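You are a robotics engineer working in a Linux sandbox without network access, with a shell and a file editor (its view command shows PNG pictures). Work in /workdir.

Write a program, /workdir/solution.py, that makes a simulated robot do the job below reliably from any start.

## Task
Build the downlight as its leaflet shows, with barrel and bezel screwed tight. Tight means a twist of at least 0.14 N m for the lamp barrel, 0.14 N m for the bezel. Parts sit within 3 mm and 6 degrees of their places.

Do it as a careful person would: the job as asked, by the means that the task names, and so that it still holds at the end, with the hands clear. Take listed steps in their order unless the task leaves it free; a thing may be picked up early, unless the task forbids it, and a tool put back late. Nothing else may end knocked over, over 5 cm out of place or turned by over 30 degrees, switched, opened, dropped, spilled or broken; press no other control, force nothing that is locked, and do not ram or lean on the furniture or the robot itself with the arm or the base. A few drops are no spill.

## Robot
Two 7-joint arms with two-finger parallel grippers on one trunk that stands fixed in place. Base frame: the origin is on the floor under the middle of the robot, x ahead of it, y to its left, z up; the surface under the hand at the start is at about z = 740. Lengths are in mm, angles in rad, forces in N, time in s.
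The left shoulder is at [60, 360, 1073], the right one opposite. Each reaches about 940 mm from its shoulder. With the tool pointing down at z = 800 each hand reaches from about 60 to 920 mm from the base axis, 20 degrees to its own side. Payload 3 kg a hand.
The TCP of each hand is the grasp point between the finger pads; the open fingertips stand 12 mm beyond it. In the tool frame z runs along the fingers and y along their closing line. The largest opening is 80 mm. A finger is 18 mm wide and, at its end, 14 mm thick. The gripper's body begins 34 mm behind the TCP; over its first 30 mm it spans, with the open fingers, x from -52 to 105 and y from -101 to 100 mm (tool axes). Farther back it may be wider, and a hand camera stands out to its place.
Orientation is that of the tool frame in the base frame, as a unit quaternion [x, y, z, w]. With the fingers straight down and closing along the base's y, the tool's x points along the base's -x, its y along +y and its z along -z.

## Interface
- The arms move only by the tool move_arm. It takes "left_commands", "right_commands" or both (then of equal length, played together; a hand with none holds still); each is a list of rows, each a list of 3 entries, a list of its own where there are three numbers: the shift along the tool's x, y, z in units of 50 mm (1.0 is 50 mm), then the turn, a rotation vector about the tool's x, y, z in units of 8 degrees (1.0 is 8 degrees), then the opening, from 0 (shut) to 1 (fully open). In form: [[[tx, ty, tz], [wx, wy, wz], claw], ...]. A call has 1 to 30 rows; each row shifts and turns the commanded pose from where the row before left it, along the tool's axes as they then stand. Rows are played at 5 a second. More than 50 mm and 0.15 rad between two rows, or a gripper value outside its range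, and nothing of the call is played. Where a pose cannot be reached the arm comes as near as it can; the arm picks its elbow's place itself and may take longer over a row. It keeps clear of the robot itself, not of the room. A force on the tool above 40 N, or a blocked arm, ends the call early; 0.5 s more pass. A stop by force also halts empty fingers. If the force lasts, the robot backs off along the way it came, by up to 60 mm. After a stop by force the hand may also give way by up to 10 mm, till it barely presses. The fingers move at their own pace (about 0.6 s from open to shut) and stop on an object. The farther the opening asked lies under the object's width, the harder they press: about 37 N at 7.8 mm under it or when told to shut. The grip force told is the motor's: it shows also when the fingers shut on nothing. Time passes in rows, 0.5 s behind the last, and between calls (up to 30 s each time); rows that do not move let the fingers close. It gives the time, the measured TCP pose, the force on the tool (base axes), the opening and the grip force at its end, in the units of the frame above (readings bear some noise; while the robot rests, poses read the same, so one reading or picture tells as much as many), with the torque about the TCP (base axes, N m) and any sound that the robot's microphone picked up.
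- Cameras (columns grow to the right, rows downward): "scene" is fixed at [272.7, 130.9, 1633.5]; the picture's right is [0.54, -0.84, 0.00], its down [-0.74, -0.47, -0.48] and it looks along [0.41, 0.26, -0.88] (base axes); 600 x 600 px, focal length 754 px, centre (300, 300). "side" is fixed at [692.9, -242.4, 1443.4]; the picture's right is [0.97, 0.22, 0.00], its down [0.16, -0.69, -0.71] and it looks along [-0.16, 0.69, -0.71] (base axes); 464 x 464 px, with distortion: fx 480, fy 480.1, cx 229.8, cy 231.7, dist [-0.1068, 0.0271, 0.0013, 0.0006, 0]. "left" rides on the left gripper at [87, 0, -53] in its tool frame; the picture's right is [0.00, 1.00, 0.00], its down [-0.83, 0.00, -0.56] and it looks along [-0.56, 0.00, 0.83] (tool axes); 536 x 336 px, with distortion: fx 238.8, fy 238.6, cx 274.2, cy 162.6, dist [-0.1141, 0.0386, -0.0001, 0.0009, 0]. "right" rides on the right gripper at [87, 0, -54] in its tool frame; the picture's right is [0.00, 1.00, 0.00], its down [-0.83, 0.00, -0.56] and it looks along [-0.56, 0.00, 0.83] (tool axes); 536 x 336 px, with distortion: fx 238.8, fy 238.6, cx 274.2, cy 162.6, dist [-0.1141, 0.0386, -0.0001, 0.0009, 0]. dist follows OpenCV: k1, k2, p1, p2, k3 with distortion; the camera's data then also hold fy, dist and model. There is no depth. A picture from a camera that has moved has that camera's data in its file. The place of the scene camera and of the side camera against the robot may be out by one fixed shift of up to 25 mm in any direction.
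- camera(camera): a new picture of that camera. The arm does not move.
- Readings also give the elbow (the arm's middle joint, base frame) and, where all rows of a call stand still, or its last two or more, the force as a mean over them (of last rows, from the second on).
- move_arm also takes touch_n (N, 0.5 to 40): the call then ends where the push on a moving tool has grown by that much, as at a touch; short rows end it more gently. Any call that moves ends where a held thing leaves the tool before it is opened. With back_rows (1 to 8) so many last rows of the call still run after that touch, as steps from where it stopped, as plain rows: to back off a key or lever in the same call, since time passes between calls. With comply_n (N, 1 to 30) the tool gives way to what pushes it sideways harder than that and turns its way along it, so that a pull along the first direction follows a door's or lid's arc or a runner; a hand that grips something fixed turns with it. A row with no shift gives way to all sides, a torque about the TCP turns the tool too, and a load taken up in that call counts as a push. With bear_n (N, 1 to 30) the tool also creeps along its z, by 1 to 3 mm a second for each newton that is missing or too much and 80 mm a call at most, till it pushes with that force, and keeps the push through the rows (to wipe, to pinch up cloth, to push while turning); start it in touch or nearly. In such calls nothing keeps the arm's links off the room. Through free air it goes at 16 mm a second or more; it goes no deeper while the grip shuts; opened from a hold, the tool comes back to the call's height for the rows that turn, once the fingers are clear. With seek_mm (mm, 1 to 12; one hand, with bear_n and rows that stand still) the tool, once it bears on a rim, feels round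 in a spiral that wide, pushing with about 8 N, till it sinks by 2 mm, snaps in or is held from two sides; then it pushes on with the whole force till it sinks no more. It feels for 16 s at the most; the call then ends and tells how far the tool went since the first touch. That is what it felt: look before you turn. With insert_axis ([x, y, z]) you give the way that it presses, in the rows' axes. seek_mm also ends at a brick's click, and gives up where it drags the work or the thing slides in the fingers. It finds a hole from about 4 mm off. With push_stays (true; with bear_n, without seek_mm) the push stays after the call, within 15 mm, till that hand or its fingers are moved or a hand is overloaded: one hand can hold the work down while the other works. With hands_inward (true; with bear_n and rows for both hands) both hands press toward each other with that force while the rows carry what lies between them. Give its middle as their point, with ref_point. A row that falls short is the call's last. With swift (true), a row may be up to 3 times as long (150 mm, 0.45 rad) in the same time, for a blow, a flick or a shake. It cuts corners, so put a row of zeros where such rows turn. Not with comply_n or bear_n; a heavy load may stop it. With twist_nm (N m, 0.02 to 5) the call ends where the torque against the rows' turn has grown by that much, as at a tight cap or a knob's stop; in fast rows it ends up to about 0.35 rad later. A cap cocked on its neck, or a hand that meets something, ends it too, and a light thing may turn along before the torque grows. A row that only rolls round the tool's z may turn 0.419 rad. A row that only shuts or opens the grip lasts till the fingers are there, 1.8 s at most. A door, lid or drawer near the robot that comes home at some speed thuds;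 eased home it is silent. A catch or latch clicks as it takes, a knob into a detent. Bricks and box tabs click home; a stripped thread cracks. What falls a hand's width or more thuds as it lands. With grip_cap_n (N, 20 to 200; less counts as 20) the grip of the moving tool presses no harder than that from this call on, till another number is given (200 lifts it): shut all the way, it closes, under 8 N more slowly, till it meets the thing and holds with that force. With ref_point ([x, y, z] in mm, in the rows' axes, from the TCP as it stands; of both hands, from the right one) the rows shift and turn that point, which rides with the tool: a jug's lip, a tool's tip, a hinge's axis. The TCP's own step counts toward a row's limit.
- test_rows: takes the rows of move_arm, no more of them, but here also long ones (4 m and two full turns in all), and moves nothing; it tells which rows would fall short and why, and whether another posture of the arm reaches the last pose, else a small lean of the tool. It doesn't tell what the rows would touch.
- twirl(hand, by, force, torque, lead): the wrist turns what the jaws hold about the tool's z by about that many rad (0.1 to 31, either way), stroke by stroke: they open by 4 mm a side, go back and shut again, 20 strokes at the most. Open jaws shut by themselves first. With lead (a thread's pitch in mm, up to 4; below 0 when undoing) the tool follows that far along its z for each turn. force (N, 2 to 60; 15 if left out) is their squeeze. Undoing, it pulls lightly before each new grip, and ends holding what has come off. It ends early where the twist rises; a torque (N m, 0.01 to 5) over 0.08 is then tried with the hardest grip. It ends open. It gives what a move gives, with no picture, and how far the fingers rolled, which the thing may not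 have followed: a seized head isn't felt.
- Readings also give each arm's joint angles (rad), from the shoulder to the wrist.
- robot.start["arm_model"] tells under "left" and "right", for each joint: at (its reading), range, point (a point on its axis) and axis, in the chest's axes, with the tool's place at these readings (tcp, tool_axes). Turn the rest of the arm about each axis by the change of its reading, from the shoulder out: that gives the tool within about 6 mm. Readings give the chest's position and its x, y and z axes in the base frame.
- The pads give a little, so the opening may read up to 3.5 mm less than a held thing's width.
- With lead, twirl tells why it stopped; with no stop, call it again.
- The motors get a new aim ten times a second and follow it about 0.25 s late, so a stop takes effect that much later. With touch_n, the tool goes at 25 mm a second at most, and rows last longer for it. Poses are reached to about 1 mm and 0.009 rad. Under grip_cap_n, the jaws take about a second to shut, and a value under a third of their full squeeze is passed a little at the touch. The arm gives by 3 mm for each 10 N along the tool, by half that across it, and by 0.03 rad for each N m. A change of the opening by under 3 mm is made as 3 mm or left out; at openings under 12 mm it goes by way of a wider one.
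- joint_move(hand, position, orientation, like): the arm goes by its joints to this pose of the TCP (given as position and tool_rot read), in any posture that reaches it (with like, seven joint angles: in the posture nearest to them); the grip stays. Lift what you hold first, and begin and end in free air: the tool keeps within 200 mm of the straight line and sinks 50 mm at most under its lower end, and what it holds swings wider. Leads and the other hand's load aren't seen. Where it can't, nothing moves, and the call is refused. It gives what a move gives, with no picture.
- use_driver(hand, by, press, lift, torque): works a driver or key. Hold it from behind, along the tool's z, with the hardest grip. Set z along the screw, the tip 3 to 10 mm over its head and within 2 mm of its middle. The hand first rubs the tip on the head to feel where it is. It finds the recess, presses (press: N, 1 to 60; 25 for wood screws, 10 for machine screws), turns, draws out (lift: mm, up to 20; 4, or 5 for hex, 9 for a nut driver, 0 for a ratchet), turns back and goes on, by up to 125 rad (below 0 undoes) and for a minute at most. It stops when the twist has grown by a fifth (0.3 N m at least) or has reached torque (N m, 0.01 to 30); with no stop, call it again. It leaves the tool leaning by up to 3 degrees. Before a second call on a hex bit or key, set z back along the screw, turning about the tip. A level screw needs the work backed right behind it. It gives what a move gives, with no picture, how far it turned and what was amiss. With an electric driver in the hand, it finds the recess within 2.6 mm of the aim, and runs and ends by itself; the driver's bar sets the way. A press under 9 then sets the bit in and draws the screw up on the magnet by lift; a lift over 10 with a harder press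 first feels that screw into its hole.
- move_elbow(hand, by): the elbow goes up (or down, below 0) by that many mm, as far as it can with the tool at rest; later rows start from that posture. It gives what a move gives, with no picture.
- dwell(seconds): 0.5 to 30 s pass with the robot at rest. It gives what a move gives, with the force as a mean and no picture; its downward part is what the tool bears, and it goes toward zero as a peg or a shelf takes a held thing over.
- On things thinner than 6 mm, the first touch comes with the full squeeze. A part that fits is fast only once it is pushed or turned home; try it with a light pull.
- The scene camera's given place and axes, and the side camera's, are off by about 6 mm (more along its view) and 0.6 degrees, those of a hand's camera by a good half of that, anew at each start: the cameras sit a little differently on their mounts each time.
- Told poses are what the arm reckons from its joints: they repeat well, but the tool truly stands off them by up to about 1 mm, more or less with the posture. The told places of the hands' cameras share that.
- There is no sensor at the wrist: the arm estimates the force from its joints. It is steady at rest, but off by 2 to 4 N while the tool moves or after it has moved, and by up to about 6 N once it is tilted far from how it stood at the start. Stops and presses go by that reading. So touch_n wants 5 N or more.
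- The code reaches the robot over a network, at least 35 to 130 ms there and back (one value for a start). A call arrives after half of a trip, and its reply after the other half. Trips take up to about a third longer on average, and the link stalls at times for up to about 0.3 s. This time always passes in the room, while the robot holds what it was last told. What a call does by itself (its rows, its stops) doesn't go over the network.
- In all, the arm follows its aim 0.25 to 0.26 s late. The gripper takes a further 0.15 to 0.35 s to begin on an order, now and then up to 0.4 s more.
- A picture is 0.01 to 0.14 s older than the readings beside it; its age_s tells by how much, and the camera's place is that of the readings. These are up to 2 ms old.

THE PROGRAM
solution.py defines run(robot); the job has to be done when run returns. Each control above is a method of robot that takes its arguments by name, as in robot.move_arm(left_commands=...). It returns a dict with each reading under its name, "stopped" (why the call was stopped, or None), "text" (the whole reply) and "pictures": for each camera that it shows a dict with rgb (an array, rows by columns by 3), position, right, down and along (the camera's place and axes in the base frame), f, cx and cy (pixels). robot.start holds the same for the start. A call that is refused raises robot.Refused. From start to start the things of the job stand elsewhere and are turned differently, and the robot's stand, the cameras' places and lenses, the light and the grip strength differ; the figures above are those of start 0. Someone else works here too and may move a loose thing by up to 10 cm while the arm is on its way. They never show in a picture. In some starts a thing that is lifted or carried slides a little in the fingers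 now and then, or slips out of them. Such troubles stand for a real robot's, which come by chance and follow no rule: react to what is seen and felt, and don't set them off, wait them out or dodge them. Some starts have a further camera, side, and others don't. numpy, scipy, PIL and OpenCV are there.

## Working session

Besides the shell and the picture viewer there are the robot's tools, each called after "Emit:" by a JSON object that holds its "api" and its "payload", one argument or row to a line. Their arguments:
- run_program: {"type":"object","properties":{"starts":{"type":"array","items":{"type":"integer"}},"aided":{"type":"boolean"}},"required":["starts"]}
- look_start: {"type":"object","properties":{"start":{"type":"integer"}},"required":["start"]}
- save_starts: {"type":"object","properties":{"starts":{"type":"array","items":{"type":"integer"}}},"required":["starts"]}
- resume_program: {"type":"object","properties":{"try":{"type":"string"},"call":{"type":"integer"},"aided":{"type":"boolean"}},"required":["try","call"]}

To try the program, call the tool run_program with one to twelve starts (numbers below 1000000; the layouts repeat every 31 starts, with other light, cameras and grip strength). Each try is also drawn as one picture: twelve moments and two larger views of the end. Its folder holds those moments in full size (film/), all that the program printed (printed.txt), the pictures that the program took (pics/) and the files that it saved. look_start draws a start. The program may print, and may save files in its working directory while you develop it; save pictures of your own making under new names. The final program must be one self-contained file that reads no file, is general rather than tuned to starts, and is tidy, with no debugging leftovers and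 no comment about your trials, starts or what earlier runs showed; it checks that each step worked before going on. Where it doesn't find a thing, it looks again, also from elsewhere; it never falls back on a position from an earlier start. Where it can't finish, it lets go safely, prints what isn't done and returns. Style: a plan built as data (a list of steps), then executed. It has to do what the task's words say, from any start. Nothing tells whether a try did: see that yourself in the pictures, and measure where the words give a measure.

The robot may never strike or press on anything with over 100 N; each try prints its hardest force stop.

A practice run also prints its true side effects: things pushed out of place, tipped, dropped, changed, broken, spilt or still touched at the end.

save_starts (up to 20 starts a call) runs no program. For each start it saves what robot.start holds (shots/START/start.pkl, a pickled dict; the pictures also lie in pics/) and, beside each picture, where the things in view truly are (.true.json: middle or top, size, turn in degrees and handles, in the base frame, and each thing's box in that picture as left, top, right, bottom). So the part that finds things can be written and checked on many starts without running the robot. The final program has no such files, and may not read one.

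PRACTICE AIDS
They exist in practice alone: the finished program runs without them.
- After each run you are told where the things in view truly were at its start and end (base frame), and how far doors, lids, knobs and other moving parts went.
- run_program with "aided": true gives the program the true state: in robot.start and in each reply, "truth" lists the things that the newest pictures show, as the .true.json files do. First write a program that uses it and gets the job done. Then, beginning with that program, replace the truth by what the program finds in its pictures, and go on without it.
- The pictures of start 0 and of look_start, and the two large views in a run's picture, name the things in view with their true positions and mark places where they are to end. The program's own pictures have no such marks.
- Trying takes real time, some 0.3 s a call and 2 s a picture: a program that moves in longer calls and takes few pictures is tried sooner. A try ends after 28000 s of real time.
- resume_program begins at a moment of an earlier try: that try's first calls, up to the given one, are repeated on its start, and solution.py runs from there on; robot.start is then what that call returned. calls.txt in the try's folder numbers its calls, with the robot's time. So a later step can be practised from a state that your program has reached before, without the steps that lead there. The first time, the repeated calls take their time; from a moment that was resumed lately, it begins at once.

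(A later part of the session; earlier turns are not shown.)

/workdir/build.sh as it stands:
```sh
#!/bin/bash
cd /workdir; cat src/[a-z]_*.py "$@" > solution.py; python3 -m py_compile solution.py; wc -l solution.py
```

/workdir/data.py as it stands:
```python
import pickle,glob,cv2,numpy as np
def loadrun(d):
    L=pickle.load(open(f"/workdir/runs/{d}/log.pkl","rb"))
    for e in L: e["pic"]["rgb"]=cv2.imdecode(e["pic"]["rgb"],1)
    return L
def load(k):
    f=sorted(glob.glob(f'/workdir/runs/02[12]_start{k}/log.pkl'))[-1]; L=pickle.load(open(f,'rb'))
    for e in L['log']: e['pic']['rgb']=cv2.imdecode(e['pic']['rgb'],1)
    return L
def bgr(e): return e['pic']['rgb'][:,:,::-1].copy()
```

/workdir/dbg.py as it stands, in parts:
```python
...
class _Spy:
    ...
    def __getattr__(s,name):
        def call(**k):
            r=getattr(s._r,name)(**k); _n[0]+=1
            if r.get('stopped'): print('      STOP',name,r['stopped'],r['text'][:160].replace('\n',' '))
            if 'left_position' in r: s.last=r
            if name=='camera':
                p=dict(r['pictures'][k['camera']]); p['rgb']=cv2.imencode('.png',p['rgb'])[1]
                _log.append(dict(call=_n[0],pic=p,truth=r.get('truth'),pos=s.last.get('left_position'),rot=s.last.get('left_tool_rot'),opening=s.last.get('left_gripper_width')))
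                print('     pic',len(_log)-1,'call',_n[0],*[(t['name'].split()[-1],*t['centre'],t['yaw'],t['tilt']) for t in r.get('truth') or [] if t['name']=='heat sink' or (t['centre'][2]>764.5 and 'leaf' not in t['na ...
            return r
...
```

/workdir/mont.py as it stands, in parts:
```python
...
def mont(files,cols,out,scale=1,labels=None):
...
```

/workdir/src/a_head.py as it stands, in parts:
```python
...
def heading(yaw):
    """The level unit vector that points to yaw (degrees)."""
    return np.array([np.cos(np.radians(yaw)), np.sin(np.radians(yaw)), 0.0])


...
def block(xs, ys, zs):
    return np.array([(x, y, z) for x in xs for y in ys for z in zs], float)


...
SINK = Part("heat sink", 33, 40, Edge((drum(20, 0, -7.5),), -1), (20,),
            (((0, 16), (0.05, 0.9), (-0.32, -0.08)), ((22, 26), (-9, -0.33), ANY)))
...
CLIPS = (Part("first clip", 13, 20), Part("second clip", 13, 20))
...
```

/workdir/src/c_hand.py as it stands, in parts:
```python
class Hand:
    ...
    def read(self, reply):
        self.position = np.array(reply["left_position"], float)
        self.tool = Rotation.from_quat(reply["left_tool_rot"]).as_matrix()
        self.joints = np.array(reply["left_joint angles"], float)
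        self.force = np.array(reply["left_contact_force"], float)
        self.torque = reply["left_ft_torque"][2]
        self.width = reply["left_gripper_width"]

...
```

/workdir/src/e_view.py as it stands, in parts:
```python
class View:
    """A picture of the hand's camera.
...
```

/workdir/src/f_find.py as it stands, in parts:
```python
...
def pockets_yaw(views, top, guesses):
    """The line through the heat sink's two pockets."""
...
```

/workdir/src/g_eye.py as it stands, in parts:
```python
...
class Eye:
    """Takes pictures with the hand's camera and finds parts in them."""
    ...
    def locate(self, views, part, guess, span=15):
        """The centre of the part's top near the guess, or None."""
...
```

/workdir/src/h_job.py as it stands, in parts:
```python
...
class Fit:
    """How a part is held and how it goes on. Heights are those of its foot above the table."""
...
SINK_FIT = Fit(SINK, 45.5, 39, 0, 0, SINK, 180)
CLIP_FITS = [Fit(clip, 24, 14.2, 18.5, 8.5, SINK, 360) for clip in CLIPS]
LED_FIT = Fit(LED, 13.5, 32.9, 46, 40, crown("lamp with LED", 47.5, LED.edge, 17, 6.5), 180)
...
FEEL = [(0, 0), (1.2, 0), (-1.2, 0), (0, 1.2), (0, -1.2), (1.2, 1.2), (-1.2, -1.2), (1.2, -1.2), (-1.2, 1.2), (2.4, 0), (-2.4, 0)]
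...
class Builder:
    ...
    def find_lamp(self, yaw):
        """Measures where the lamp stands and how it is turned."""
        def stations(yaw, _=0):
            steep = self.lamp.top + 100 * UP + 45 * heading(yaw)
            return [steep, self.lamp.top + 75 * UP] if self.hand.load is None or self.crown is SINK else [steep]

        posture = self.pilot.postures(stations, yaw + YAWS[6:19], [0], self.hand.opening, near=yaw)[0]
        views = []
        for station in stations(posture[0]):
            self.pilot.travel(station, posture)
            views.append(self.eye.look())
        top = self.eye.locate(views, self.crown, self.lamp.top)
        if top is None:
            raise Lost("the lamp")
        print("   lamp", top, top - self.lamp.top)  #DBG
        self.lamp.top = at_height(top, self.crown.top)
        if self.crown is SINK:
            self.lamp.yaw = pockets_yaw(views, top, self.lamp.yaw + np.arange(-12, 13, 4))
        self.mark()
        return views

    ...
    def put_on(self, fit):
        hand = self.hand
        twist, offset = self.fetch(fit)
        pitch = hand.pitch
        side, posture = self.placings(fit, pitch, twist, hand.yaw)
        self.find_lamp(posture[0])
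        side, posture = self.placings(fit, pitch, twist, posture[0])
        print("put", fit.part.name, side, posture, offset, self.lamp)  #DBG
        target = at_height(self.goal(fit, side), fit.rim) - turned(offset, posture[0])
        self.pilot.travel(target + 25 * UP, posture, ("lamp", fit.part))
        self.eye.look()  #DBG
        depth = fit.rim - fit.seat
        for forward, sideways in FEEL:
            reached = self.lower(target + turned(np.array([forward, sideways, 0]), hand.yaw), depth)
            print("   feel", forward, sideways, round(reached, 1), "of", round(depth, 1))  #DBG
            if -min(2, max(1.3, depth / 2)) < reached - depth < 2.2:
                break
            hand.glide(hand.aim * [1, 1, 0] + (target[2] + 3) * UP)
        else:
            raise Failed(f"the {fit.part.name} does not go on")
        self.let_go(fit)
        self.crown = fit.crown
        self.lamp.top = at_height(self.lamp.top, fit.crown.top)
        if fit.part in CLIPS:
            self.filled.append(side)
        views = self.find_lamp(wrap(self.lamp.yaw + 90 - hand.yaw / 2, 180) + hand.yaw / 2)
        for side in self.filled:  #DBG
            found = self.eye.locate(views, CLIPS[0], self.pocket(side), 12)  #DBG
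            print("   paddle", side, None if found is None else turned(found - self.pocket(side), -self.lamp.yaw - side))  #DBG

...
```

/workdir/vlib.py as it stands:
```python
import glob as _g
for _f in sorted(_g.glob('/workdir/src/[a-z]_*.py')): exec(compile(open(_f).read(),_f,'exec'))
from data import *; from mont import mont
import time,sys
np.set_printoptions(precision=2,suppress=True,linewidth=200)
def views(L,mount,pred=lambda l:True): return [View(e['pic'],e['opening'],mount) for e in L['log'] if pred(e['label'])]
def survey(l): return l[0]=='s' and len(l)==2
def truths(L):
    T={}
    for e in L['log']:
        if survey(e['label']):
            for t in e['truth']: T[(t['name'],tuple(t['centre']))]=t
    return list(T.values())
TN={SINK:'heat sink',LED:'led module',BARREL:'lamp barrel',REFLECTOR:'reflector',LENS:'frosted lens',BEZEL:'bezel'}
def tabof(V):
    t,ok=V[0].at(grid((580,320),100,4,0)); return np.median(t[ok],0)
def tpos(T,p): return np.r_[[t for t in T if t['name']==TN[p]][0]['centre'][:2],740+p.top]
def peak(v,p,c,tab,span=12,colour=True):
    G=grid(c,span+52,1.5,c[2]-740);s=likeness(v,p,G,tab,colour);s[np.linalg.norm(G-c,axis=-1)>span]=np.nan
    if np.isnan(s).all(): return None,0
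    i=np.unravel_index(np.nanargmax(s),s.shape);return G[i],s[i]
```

```bash
cd /workdir && sed -i "s/if t\['name'\]=='heat sink' or (t\['centre'\]\[2\]>764.5 and 'leaf' not in t\['name'\])/if t['name']=='heat sink' or (t['centre'][2]>(757 if 'clip' in t['name'] else 764.5) and t['name'].split()[-1] in('clip','module','barrel','reflector','lens','bezel'))/" dbg.py; grep -v '^     sight\|search' runs/024_start2/out.txt | cut -c1-150 | tail -n +8 | head -120
```

```text
survey {'LED module': (array([642.04, 225.65, 747.5 ]), 0.0), 'lens': (array([736.66, 172.98, 752.  ]), 0.0), 'bezel': (array([708.59,  75.22, 761.  ]
room 540.0 867.9726173541962 428.0
     pic 6 call 27 ('sink', 634.0, 307.0, 763.0, -150.0, 0)
     pic 7 call 29 ('sink', 634.0, 307.0, 763.0, -150.0, 0)
     pic 8 call 32 ('sink', 634.0, 307.0, 763.0, -150.0, 0)
     pic 9 call 34 ('sink', 634.0, 307.0, 763.0, -150.0, 0)
     pic 10 call 37 ('sink', 634.0, 307.0, 763.0, -150.0, 0)
     pic 11 call 39 ('sink', 634.0, 307.0, 763.0, -150.0, 0)
mount [-2.86 -1.51 -6.88  0.21 -0.29  0.1 ] [ 0.69 -0.82 -0.37] 6 Place(top=array([634.82, 306.19, 780.26]), yaw=30.53196237830261)
== give the heat sink room
== put the first clip in
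take first clip [-58.    0.   -0.5]
     pic 12 call 44 ('sink', 634.0, 307.0, 763.0, -150.0, 0)
     pic 13 call 46 ('sink', 634.0, 307.0, 763.0, -150.0, 0)
   near-far [ 0.1  -0.19  0.  ]
   grip [-0.42 -0.41 23.6 ] 14.4
     pic 14 call 50 ('sink', 634.0, 307.0, 763.0, -150.0, 0)
     pic 15 call 55 ('sink', 634.0, 307.0, 763.0, -150.0, 0) ('clip', 589.0, 280.0, 870.0, 31.0, 0)
     pic 16 call 57 ('sink', 634.0, 307.0, 763.0, -150.0, 0) ('clip', 629.0, 304.0, 846.0, 31.0, 0)
   lamp [634.76 306.16 779.63] [-0.06 -0.03 -0.63]
put first clip 0 [-149.81    0.     -0.5 ] [ -0.12   0.   -23.6 ] Place(top=array([634.76, 306.16, 780.  ]), yaw=30.19339648760659)
     pic 17 call 59 ('sink', 634.0, 307.0, 763.0, -150.0, 0) ('clip', 676.0, 331.0, 798.0, 30.0, 0)
       -1.0 [0.25 0.74 1.4 ] [-0.3 -0.8  0.6]
       0.2 [0.25 0.04 0.5 ] [-0.8 -1.   2.3]
       1.4 [0.45 0.04 0.4 ] [-1.5  0.6  5.7]
   feel 0 0 -0.4 of 10.0
       -1.0 [-0.31  0.84  1.4 ] [0.6 0.2 0.4]
       0.2 [-0.11  0.64  0.7 ] [ 0.5 -0.5  1.1]
       1.4 [-0.11  0.64  0.6 ] [ 0.5 -0.6  2.9]
   feel 1.2 0 -0.6 of 10.0
       -1.0 [-0.39 -0.76  1.5 ] [ 1.1 -0.6 -1.2]
       0.2 [-0.39 -0.66  0.6 ] [ 1.3 -0.1  0. ]
       1.4 [-0.29 -0.76  0.5 ] [ 1.2 -0.2  1.6]
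   feel -1.2 0 -0.5 of 10.0
       -1.0 [0.25 0.48 0.7 ] [ 0.8 -0.9 -0.8]
       0.2 [0.35 0.28 0.4 ] [ 1.1 -1.   1.3]
       1.4 [0.05 0.28 0.4 ] [ 2.2 -1.   3.4]
   feel 0 1.2 -0.4 of 10.0
       -1.0 [0.25 0.8  1.1 ] [ 0.9 -0.7 -0.9]
       0.2 [0.35 0.7  0.6 ] [ 0.4 -0.7  0.1]
       1.4 [0.45 0.5  0.4 ] [ 0.2 -1.   3.5]
   feel 0 -1.2 -0.4 of 10.0
       -1.0 [-0.11  0.58  0.9 ] [ 0.2 -0.3 -0.5]
       0.2 [-0.01  0.38  0.4 ] [0.1 0.4 1.1]
       1.4 [0.19 0.38 0.3 ] [-0.7  0.7  4.2]
   feel 1.2 1.2 -0.3 of 10.0
       -1.0 [0.62 0.4  1.6 ] [ 0.6 -0.3 -0.5]
       0.2 [0.62 0.2  0.3 ] [0.8 0.1 0.1]
       1.4 [0.72 0.2  0.2 ] [0.1 0.1 3.3]
   feel -1.2 -1.2 -0.2 of 10.0
       -1.0 [0.09 0.61 0.7 ] [ 0.3 -1.2  0.8]
       0.2 [0.19 0.51 0.5 ] [ 0.4 -1.1  2.9]
       1.4 [0.29 0.51 0.4 ] [ 0.  -1.   5.3]
   feel 1.2 -1.2 -0.4 of 10.0
       -1.0 [0.21 0.07 1.  ] [ 0.6  0.4 -0.2]
       0.2 [0.41 0.07 0.6 ] [0.8 0.6 0.6]
       1.4 [0.41 0.07 0.6 ] [0.4 0.6 1.9]
   feel -1.2 1.2 -0.6 of 10.0
       -1.0 [ 0.33 -0.05  1.5 ] [ 0.5 -0.3  0. ]
       0.2 [ 0.23 -0.15  0.5 ] [ 1.   0.2 -0.2]
       1.4 [ 0.43 -0.05 -0.6 ] [0.7 0.5 0.2]
       2.6 [-0.37  0.15 -2.2 ] [ 0.9  0.  -0.6]
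       3.8 [-0.37  0.05 -3.1 ] [ 0.8 -0.6  0.4]
       5.0 [-0.27  0.35 -4.3 ] [ 0.8 -0.4  0.3]
       6.2 [-0.27  0.25 -5.6 ] [ 1.1 -0.8  0. ]
       7.4 [-0.17  0.15 -7.1 ] [ 1.2 -1.2  0.5]
       8.6 [-0.37  0.25 -8.1 ] [ 1.5 -1.2  0.7]
       9.8 [-0.27  0.35 -9.3 ] [ 1.  -0.8  0.3]
       11.0 [-0.17  0.25 -9.6 ] [ 1.  -0.8  1.8]
   feel 2.4 0 9.6 of 10.0
     pic 18 call 131 ('sink', 634.0, 307.0, 763.0, -150.0, 0)
     pic 19 call 133 ('sink', 634.0, 307.0, 763.0, -150.0, 0)
   lamp [634.65 305.91 779.46] [-0.11 -0.25 -0.54]
   paddle 0 [ 0.47 -0.49 -1.64]
== put the second clip in
take second clip [-57.    0.   -0.5]
     pic 20 call 136 ('sink', 634.0, 307.0, 763.0, -150.0, 0)
     pic 21 call 138 ('sink', 634.0, 307.0, 763.0, -150.0, 0)
   near-far [ 0.17 -0.04  0.  ]
   grip [ 0.43 -0.43 23.4 ] 14.1
     pic 22 call 142 ('sink', 634.0, 307.0, 763.0, -150.0, 0)
     pic 23 call 147 ('sink', 634.0, 307.0, 763.0, -150.0, 0) ('clip', 604.0, 288.0, 871.0, -149.0, 0)
     pic 24 call 149 ('sink', 634.0, 307.0, 763.0, -150.0, 0) ('clip', 643.0, 311.0, 846.0, -149.0, 0)
   lamp [634.31 306.17 780.  ] [-0.34  0.26  0.  ]
put second clip 180 [-142.59    0.     -0.5 ] [ -0.59  -0.   -23.4 ] Place(top=array([634.31, 306.17, 780.  ]), yaw=37.413231053686104)
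     pic 25 call 151 ('sink', 634.0, 307.0, 763.0, -150.0, 0) ('clip', 597.0, 278.0, 798.0, -143.0, 0)
       -1.0 [0.76 0.45 0.9 ] [-0.5  0.6 -0.2]
       0.2 [0.56 0.15 0.4 ] [-1.2  0.   1.2]
       1.4 [0.76 0.05 0.2 ] [-1.7  0.2  4.2]
   feel 0 0 -0.2 of 10.0
       -1.0 [ 0.82 -0.22  0.6 ] [ 1.3  0.1 -0.7]
       0.2 [0.92 0.08 0.4 ] [0.8 0.5 0.9]
       1.4 [ 1.02 -0.02  0.3 ] [0.9 0.6 2.3]
   feel 1.2 0 -0.3 of 10.0
       -1.0 [0.11 0.42 1.3 ] [ 0.8 -0.6  0.5]
       0.2 [0.21 0.32 0.3 ] [0.5 0.1 1.1]
       1.4 [0.41 0.32 0.2 ] [0.5 0.1 2.9]
   feel -1.2 0 -0.2 of 10.0
       -1.0 [-0.77 -0.2   0.8 ] [ 0.9 -0.4  0.2]
       0.2 [-0.67 -0.2   0.3 ] [ 0.7 -0.5  1.7]
       1.4 [-0.77 -0.2   0.3 ] [ 0.4 -0.4  3.2]
   feel 0 1.2 -0.3 of 10.0
       -1.0 [-0.31  0.2   1.5 ] [0.7 0.3 0.7]
       0.2 [-0.21  0.2   0.6 ] [0.5 0.7 0.4]
       1.4 [-0.01  0.1   0.3 ] [-0.4  0.4  3.6]
   feel 0 -1.2 -0.3 of 10.0
       -1.0 [0.09 0.03 0.2 ] [0.4 0.8 0.3]
       0.2 [ 0.19 -0.17  0.2 ] [0.5 0.9 1.3]
       1.4 [ 0.19 -0.17  0.1 ] [-0.7  1.   4.4]
   feel 1.2 1.2 -0.1 of 10.0
       -1.0 [ 0.04 -0.33  1.3 ] [0.  0.4 0.1]
       0.2 [-0.06 -0.63  0.5 ] [0.  0.3 1. ]
       1.4 [ 0.14 -0.63  0.4 ] [-0.8  0.4  4.9]
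   feel -1.2 -1.2 -0.4 of 10.0
       -1.0 [-0.35  0.13  1.7 ] [ 0.3 -0.3 -1.2]
       0.2 [-0.35  0.23  0.4 ] [ 0.  -0.6 -0.1]
       1.4 [-0.25  0.13  0.3 ] [ 0.  -0.6  2.6]
   feel 1.2 -1.2 -0.3 of 10.0
       -1.0 [0.38 0.17 1.  ] [ 0.6 -0.6 -0.8]
       0.2 [0.28 0.07 0.3 ] [0.5 0.2 0.2]
```

```bash
cd /workdir && cat > t30.py <<'E'
exec(open('vlib.py').read())
import builtins
P=builtins.print
def print(*a): pass
L=loadrun('024_start2')
for i,e in enumerate(L):
    R=Rotation.from_quat(e['rot']).as_matrix()
    t=min([t for t in e['truth'] if 'leaf' not in t['name'] and 'hold' not in t['name']],key=lambda t:np.linalg.norm(np.array(t['centre'])-e['pos']))
    c=np.array(t['centre'])+(8.5*heading(t['yaw']) if 'clip' in t['name'] else 0)
    if np.linalg.norm(c-e['pos'])<20: P(i,t['name'],e['pos'],'true-told',c-e['pos'],'tool',(c-e['pos'])@R,t['size'],t['foot_top_z'])
eye=Eye(None);mount=np.array([-2.86,-1.51,-6.88,0.21,-0.29,0.1])
V=[View(e['pic'],e['opening'],mount) for e in L]
for v in V: v.place=v.place-[ 0.69,-0.82,-0.37]
eye.table=tabof(V)
for c in ([782.6,331.9,760],[732.4,411.1,760]):
    c=np.array(c)
    for i in range(22):
        p=eye.locate([V[i]],CLIPS[0],c,6)
        if p is not None: P(i,p-c,'slope',((c-V[i].place)/(V[i].place[2]-760))[:2])
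    P('all',eye.locate(V[:14],CLIPS[0],c,6)-c)
ims=[cv2.resize(bgr(L[i])[y:y+160,194:354],None,fx=2.5,fy=2.5,interpolation=cv2.INTER_CUBIC) for i,y in ((13,110),(14,176),(21,110),(22,176),(18,0),(19,40),(23,0),(24,60))]
mont(ims,4,'pics/a.png')
E
python3 t30.py
```

```text
14 spring clip [733.0, 409.1, 763.6] true-told [-1.63  2.03 -9.6 ] tool [ 2.61 -0.31  9.59] [39.0, 15.0, 18.0] [745.0, 763.0]
15 spring clip [595.7, 283.2, 880.3] true-told [  0.59   1.18 -10.3 ] tool [ 1.11 -0.73 10.3 ] [39.0, 15.0, 18.0] [861.0, 879.0]
16 spring clip [635.1, 306.4, 855.4] true-told [ 1.19  1.98 -9.4 ] tool [ 2.04 -1.11  9.4 ] [39.0, 15.0, 18.0] [837.0, 855.0]
17 spring clip [682.3, 334.1, 807.5] true-told [ 1.06  1.15 -9.5 ] tool [ 1.49 -0.5   9.5 ] [39.0, 15.0, 18.0] [789.0, 807.0]
22 spring clip [783.8, 330.7, 763.4] true-told [-1.05  2.25 -9.4 ] tool [2.49 0.39 9.39] [39.0, 15.0, 18.0] [745.0, 763.0]
23 spring clip [595.9, 282.8, 880.2] true-told [ 0.81  0.82 -9.2 ] tool [ 1.15 -0.26  9.2 ] [39.0, 15.0, 18.0] [862.0, 880.0]
24 spring clip [634.7, 305.8, 855.7] true-told [ 1.01  0.82 -9.7 ] tool [ 1.31 -0.16  9.7 ] [39.0, 15.0, 18.0] [837.0, 855.0]
25 spring clip [589.5, 271.6, 806.9] true-told [ 0.71  1.28 -8.9 ] tool [ 1.36 -0.59  8.9 ] [39.0, 15.0, 18.0] [789.0, 807.0]
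0 [ 0.47 -0.48  0.  ] slope [0.59 0.08]
1 [ 0.65 -0.12  0.  ] slope [0.49 0.09]
2 [ 0.84 -0.02  0.  ] slope [ 0.12 -0.14]
3 [ 0.83 -0.49 -0.  ] slope [0.13 0.67]
4 [-0.54 -1.57  0.  ] slope [0.8  0.67]
6 [ 0.98 -0.56  0.  ] slope [ 0.88 -0.12]
7 [ 1.15 -0.87  0.  ] slope [ 1.04 -0.45]
8 [-0.15 -0.76  0.  ] slope [1.18 0.17]
9 [ 0.22 -1.16  0.  ] slope [1.75 0.2 ]
10 [ 0.21 -0.01  0.  ] slope [0.87 0.45]
11 [-0.34  0.23  0.  ] slope [1.05 0.85]
12 [ 0.92 -0.83 -0.  ] slope [ 0.6  -0.95]
13 [ 1.53 -1.7   0.  ] slope [ 0.96 -1.52]
17 [ 0.12 -1.1   0.  ] slope [ 0.25 -0.45]
18 [ 0.42 -0.63  0.  ] slope [ 0.97 -0.06]
19 [ 0.79 -0.4   0.  ] slope [ 1.29 -0.33]
20 [ 0.73 -0.58  0.  ] slope [ 0.29 -0.45]
21 [ 0.78 -0.74  0.  ] slope [ 0.48 -0.74]
all [ 0.41 -0.4   0.42]
0 [ 0.71 -1.25  0.  ] slope [0.46 0.29]
1 [ 0.73 -0.83  0.  ] slope [0.35 0.31]
2 [ 0.61 -0.73 -0.  ] slope [-0.06  0.14]
5 [ 0.33 -0.63  0.  ] slope [0.62 0.14]
8 [-0.29 -0.84  0.  ] slope [0.88 0.65]
10 [-0.11 -0.13  0.  ] slope [0.57 0.93]
12 [ 1.13 -1.38 -0.  ] slope [ 0.28 -0.45]
13 [ 1.   -1.63  0.  ] slope [ 0.46 -0.72]
all [ 0.46 -0.94  0.69]
```

View /workdir/pics/a.png

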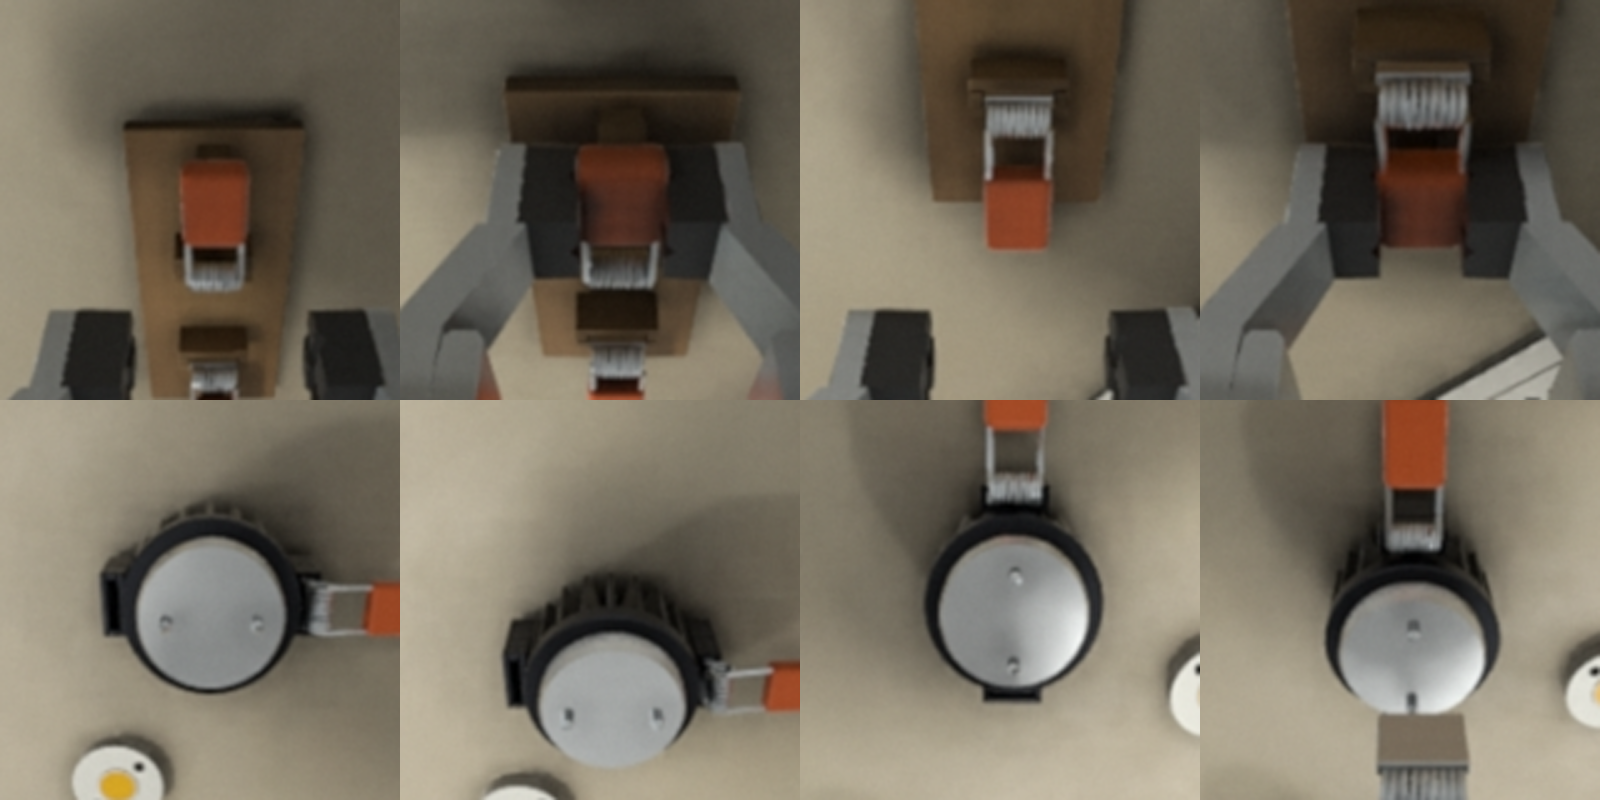

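```bash
cd /workdir && python3 - <<'E'
s=open('src/h_job.py').read()
i=s.index('FEEL = ');j=s.index('\n',i)
s=s[:i]+'FEEL = 0.9 * block(range(-3, 4), range(-2, 3), [0])'+s[j:]
s=s.replace('''        for forward, sideways in FEEL:
''','''        for forward, sideways, _ in sorted(FEEL, key=lambda step: np.hypot(step[0], step[1] * (2.5 if fit.part in CLIPS else 1.2)))[:19]:
''')
s=s.replace('''        if self.crown is SINK:
            self.lamp.yaw = pockets_yaw(views, top, self.lamp.yaw + np.arange(-12, 13, 4))
''','''        if self.crown is SINK and self.hand.load is None:
            self.lamp.yaw = pockets_yaw(views, top, self.lamp.yaw + np.arange(-12, 13, 4))
            print("   yaw", round(self.lamp.yaw, 1))  #DBG
''')
s=s.replace('print("   feel", forward, sideways,','print("   feel", round(forward, 1), round(sideways, 1),')
s=s.replace('''Fit(clip, 24, 14.2, 18.5, 8.5, SINK, 360)''','''Fit(clip, 24, 14.2, 18.7, 8.8, SINK, 360)''')
open('src/h_job.py','w').write(s)
E
./build.sh dbg.py
```

```text
1093 solution.py
```

Emit:
{"api": "run_program", "payload": {
  "starts": [0,1,2,3],
  "aided": true
}}

```text
start 0: the program ran to its end; ended at 27 s after 24 calls; force stops 0; side effects: none; picture: runs/025_start0/film.png
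truly, at the start (base frame, mm): heat sink middle [665.0, 472.0, 763.0], turned 162.0 degrees; led module middle [472.0, 288.0, 744.0], turned 71.0 degrees; spring clip middle [653.0, 325.0, 754.0], turned -87.0 degrees; spring clip middle [649.0, 401.0, 754.0], turned 93.0 degrees; reflector middle [666.0, 232.0, 750.0], turned 140.0 degrees; frosted lens middle [566.0, 97.0, 746.0], turned -16.0 degrees; lamp barrel middle [508.0, 489.0, 757.0], turned 157.0 degrees; bezel middle [575.0, 291.0, 750.0], turned 90.0 degrees; yellow plug middle [544.0, -22.0, 746.0], turned 90.0 degrees; green plug middle [492.0, -22.0, 746.0], turned 90.0 degrees; red plug middle [440.0, -22.0, 746.0], turned 90.0 degrees; blue plug middle [388.0, -22.0, 746.0], turned 90.0 degrees
truly, at the end (base frame, mm): heat sink middle [665.0, 472.0, 763.0], turned 162.0 degrees; led module middle [472.0, 288.0, 744.0], turned 71.0 degrees; spring clip middle [653.0, 325.0, 754.0], turned -87.0 degrees; spring clip middle [649.0, 401.0, 754.0], turned 93.0 degrees; reflector middle [666.0, 232.0, 750.0], turned 140.0 degrees; frosted lens middle [566.0, 97.0, 746.0], turned -16.0 degrees; lamp barrel middle [508.0, 489.0, 757.0], turned 157.0 degrees; bezel middle [575.0, 291.0, 750.0], turned 90.0 degrees; clip holder middle [651.0, 363.0, 748.0], turned -87.0 degrees; red plug middle [440.0, -22.0, 746.0], turned 90.0 degrees; downlight leaflet middle [832.0, 264.0, 873.0], turned -91.0 degrees; green plug middle [492.0, -22.0, 746.0], turned 90.0 degrees; blue plug middle [388.0, -22.0, 746.0], turned 90.0 degrees; yellow plug middle [544.0, -22.0, 746.0], turned 90.0 degrees; brown mailer left inner wall middle [493.0, -577.0, 741.0], turned to 0.0 degrees (shut 90.0, open 0.0); socket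 lid middle [672.0, -555.0, 794.0], turned to -0.0 degrees (shut 0.0, open 115.0)
truly, parts that move: socket lid turns from 0 (shut) to 115 (open) degrees: -0 at the start, -0 to -0 on the way, -0 at the end; brown mailer left inner wall turns from 90 (shut) to 0 (open) degrees: 0 at the start, 0 to 0 on the way, 0 at the end
Stopped CRASH Traceback (most recent call last):
  File "solution.py", line 1091, in run
    try: _run(_Spy(robot))
         ~~~~^^^^^^^^^^^^^
  File "solution.py", line 1064, in run
    action(builder, *arguments)
    ~~~~~~^^^^^^^^^^^^^^^^^^^^^
  File "solution.py", line 735, in prepare
    self.lamp.yaw = pockets_yaw(close[1::2], self.lamp.top, range(0, 180, 4))
                    ~~~~~~~~~~~^^^^^^^^^^^^^^^^^^^^^^^^^^^^^^^^^^^^^^^^^^^^^^
  File "solution.py", line 570, in pockets_yaw
    yaws, shares = np.array([sight(view, POCKETS, top, guess)[1:] for view in views for guess in guesses]).T
    ^^^^^^^^^^^^
ValueError: not enough values to unpack (expected 2, got 0)

start 1: the program ran to its end; ended at 580 s after 505 calls; force stops 0; side effects: none; picture: runs/025_start1/film.png
truly, at the start (base frame, mm): heat sink middle [562.0, 192.0, 763.0], turned -54.0 degrees; led module middle [585.0, 308.0, 744.0], turned -151.0 degrees; spring clip middle [750.0, 499.0, 754.0], turned -63.0 degrees; spring clip middle [715.0, 567.0, 754.0], turned 117.0 degrees; reflector middle [519.0, 330.0, 750.0], turned 87.0 degrees; frosted lens middle [775.0, 352.0, 746.0], turned -76.0 degrees; lamp barrel middle [634.0, 445.0, 757.0], turned -132.0 degrees; bezel middle [781.0, 256.0, 750.0], turned -163.0 degrees; blue plug middle [538.0, 78.0, 746.0], turned 90.0 degrees; red plug middle [590.0, 78.0, 746.0], turned 90.0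 degrees; green plug middle [642.0, 78.0, 746.0], turned 90.0 degrees; yellow plug middle [694.0, 78.0, 746.0], turned 90.0 degrees
truly, at the end (base frame, mm): heat sink middle [560.0, 192.0, 763.0], turned -154.0 degrees; led module middle [560.0, 192.0, 784.0], turned 26.0 degrees; spring clip middle [518.0, 172.0, 762.0], turned -154.0 degrees; spring clip middle [602.0, 212.0, 762.0], turned 26.0 degrees; reflector middle [561.0, 192.0, 800.0], turned 88.0 degrees; frosted lens middle [561.0, 191.0, 813.0], turned -75.0 degrees; lamp barrel middle [560.0, 192.0, 789.0], turned 129.0 degrees; bezel middle [809.0, 161.0, 750.0], turned -163.0 degrees; clip holder middle [733.0, 533.0, 748.0], turned -64.0 degrees; downlight leaflet middle [1006.0, 375.0, 873.0], turned -83.0 degrees; green plug middle [642.0, 78.0, 746.0], turned 90.0 degrees; red plug middle [590.0, 78.0, 746.0], turned 90.0 degrees; yellow plug middle [694.0, 78.0, 746.0], turned 90.0 degrees; blue plug middle [538.0, 78.0, 746.0], turned 90.0 degrees; brown mailer left inner wall middle [643.0, -477.0, 741.0], turned to 0.0 degrees (shut 90.0, open 0.0); brown mailer left front ear middle [556.0, -566.0, 741.0], turned to -0.0 degrees (shut 90.0, open 0.0)
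truly, parts that move: brown mailer left inner wall turns from 90 (shut) to 0 (open) degrees: 0 at the start, 0 to 0 on the way, 0 at the end; brown mailer left wall top turns from 90 (shut) to 0 (open) degrees: 0 at the start, 0 to 0 on the way, 0 at the end; brown mailer left front ear turns from 90 (shut) to 0 (open) degrees: -0 at the start, -0 to -0 on the way, -0 at the end
Stopped: the bezel cannot be picked up. Not done: set the bezel on, screw the bezel tight.

start 2: the program ran to its end; ended at 777 s after 702 calls; force stops 0; side effects: none; picture: runs/025_start2/film.png
truly, at the start (base frame, mm): heat sink middle [634.0, 307.0, 763.0], turned -150.0 degrees; led module middle [641.0, 227.0, 744.0], turned 75.0 degrees; spring clip middle [778.0, 339.0, 754.0], turned -57.0 degrees; spring clip middle [737.0, 404.0, 754.0], turned 123.0 degrees; reflector middle [607.0, 58.0, 750.0], turned 119.0 degrees; frosted lens middle [735.0, 175.0, 746.0], turned -84.0 degrees; lamp barrel middle [492.0, 272.0, 757.0], turned 101.0 degrees; bezel middle [708.0, 77.0, 750.0], turned 153.0 degrees; red plug middle [540.0, -22.0, 746.0], turned 90.0 degrees; green plug middle [592.0, -22.0, 746.0], turned 90.0 degrees; blue plug middle [488.0, -22.0, 746.0], turned 90.0 degrees; yellow plug middle [644.0, -22.0, 746.0], turned 90.0 degrees
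truly, at the end (base frame, mm): heat sink middle [640.0, 281.0, 763.0], turned -76.0 degrees; led module middle [640.0, 281.0, 784.0], turned 102.0 degrees; spring clip middle [651.0, 236.0, 762.0], turned -76.0 degrees; spring clip middle [628.0, 326.0, 762.0], turned 104.0 degrees; reflector middle [640.0, 281.0, 800.0], turned -75.0 degrees; frosted lens middle [639.0, 281.0, 813.0], turned 83.0 degrees; lamp barrel middle [640.0, 281.0, 789.0], turned 173.0 degrees; bezel middle [640.0, 281.0, 811.0], turned -40.0 degrees; clip holder middle [758.0, 372.0, 748.0], turned -57.0 degrees; downlight leaflet middle [960.0, 279.0, 873.0], turned -89.0 degrees; yellow plug middle [644.0, -22.0, 746.0], turned 90.0 degrees; green plug middle [592.0, -22.0, 746.0], turned 90.0 degrees; red plug middle [540.0, -22.0, 746.0], turned 90.0 degrees; blue plug middle [488.0, -22.0, 746.0], turned 90.0 degrees

start 3: the program ran to its end; ended at 79 s after 61 calls; force stops 0; side effects: none; picture: runs/025_start3/film.png
truly, at the start (base frame, mm): heat sink middle [501.0, 361.0, 763.0], turned 11.0 degrees; led module middle [420.0, 363.0, 744.0], turned 168.0 degrees; spring clip middle [597.0, 288.0, 754.0], turned -87.0 degrees; spring clip middle [593.0, 365.0, 754.0], turned 93.0 degrees; reflector middle [450.0, 197.0, 750.0], turned -122.0 degrees; frosted lens middle [470.0, 515.0, 746.0], turned 8.0 degrees; lamp barrel middle [602.0, 479.0, 757.0], turned 57.0 degrees; bezel middle [698.0, 318.0, 750.0], turned -75.0 degrees; green plug middle [542.0, 28.0, 746.0], turned 90.0 degrees; red plug middle [490.0, 28.0, 746.0], turned 90.0 degrees; yellow plug middle [594.0, 28.0, 746.0], turned 90.0 degrees; blue plug middle [438.0, 28.0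, 746.0], turned 90.0 degrees; clip holder middle [595.0, 326.0, 748.0], turned -87.0 degrees
truly, at the end (base frame, mm): heat sink middle [521.0, 365.0, 763.0], turned -42.0 degrees; led module middle [420.0, 363.0, 744.0], turned 168.0 degrees; spring clip middle [597.0, 288.0, 754.0], turned -87.0 degrees; spring clip middle [593.0, 365.0, 754.0], turned 93.0 degrees; reflector middle [450.0, 197.0, 750.0], turned -122.0 degrees; frosted lens middle [470.0, 515.0, 746.0], turned 8.0 degrees; lamp barrel middle [602.0, 479.0, 757.0], turned 57.0 degrees; bezel middle [698.0, 318.0, 750.0], turned -75.0 degrees; clip holder middle [595.0, 326.0, 748.0], turned -87.0 degrees; red plug middle [490.0, 28.0, 746.0], turned 90.0 degrees; green plug middle [542.0, 28.0, 746.0], turned 90.0 degrees; blue plug middle [438.0, 28.0, 746.0], turned 90.0 degrees; yellow plug middle [594.0, 28.0, 746.0], turned 90.0 degrees; downlight leaflet middle [926.0, 334.0, 873.0], turned -74.0 degrees; brown mailer left inner wall middle [543.0, -527.0, 741.0], turned to 0.0 degrees (shut 90.0, open 0.0); brown mailer left wall top middle [543.0, -564.0, 741.0], turned to 0.0 degrees (shut 90.0, open 0.0)
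truly, parts that move: brown mailer left inner wall turns from 90 (shut) to 0 (open) degrees: 0 at the start, 0 to 0 on the way, 0 at the end; brown mailer left wall top turns from 90 (shut) to 0 (open) degrees: 0 at the start, 0 to 0 on the way, 0 at the end
Stopped: the lamp. Not done: give the heat sink room, put the first clip in, put the second clip in, set the LED module on its pins, set the barrel on, screw the barrel tight, put the reflector in, lay the lens on, set the bezel on, screw the bezel tight.
```

```bash
cd /workdir && ls && wc -l src/*.py && cat build.sh sm.sh dbg.py && ls runs | tail -20
```

```text
__pycache__
build.sh
cal.pkl
cal2.npy
data.py
dbg.py
dbg_collect.py
lg.sh
lib0.py
mont.py
obs.pkl
pics
runs
shots
sm.sh
solution.py
src
start0
t1.py
t10.py
t11.py
t12.py
t13.py
t14.py
t15.py
t16.py
t17.py
t18.py
t19.py
t2.py
t20.py
t21.py
t22.py
t23.py
t24.py
t25.py
t26.py
t27.py
t28.py
t29.py
t3.py
t30.py
t4.py
t5.py
t6.py
t7.py
t8.py
t9.py
vis0.py
vlib.py
  116 src/a_head.py
   83 src/b_arm.py
   72 src/c_hand.py
  110 src/d_room.py
   49 src/e_view.py
  145 src/f_find.py
   83 src/g_eye.py
  409 src/h_job.py
 1067 total
#!/bin/bash
cd /workdir; cat src/[a-z]_*.py "$@" > solution.py; python3 -m py_compile solution.py; wc -l solution.py
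#!/bin/bash
# summary of a run
grep -v '^     sight\|search\|^       \|^survey\|^     pic' runs/$1/out.txt | sed 's/Place(top=array//; s/  */ /g' | cut -c1-${2:-130}


import pickle, time, builtins, traceback
_f=open("out.txt","w"); _log=[]; _n=[0]
np.set_printoptions(suppress=True,precision=2,linewidth=220,legacy='1.25')
def print(*a):
    builtins.print(*a,file=_f,flush=True)
    if str(a[0]).startswith('Stopped'): builtins.print(*a)
class _Spy:
    def __init__(s,r): s._r=r; s.start=r.start; s.Refused=r.Refused; s.last={}
    def __getattr__(s,name):
        def call(**k):
            r=getattr(s._r,name)(**k); _n[0]+=1
            if r.get('stopped'): print('      STOP',name,r['stopped'],r['text'][:160].replace('\n',' '))
            if 'left_position' in r: s.last=r
            if name=='camera':
                p=dict(r['pictures'][k['camera']]); p['rgb']=cv2.imencode('.png',p['rgb'])[1]
                _log.append(dict(call=_n[0],pic=p,truth=r.get('truth'),pos=s.last.get('left_position'),rot=s.last.get('left_tool_rot'),opening=s.last.get('left_gripper_width')))
                print('     pic',len(_log)-1,'call',_n[0],*[(t['name'].split()[-1],*t['centre'],t['yaw'],t['tilt']) for t in r.get('truth') or [] if t['name']=='heat sink' or (t['centre'][2]>(757 if 'clip' in t['name'] else 764.5) and t['name'].split()[-1] in('clip','module','barrel','reflector','lens','bezel'))])
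            return r
        return call
_run=run
def run(robot):
    try: _run(_Spy(robot))
    except Exception: print('Stopped CRASH',traceback.format_exc())
    pickle.dump(_log,open('log.pkl','wb'))
021_start3
022_start10
022_start11
022_start12
022_start13
022_start14
022_start15
022_start4
022_start5
022_start6
022_start7
022_start8
022_start9
023_start2
024_start0
024_start2
025_start0
025_start1
025_start2
025_start3
```

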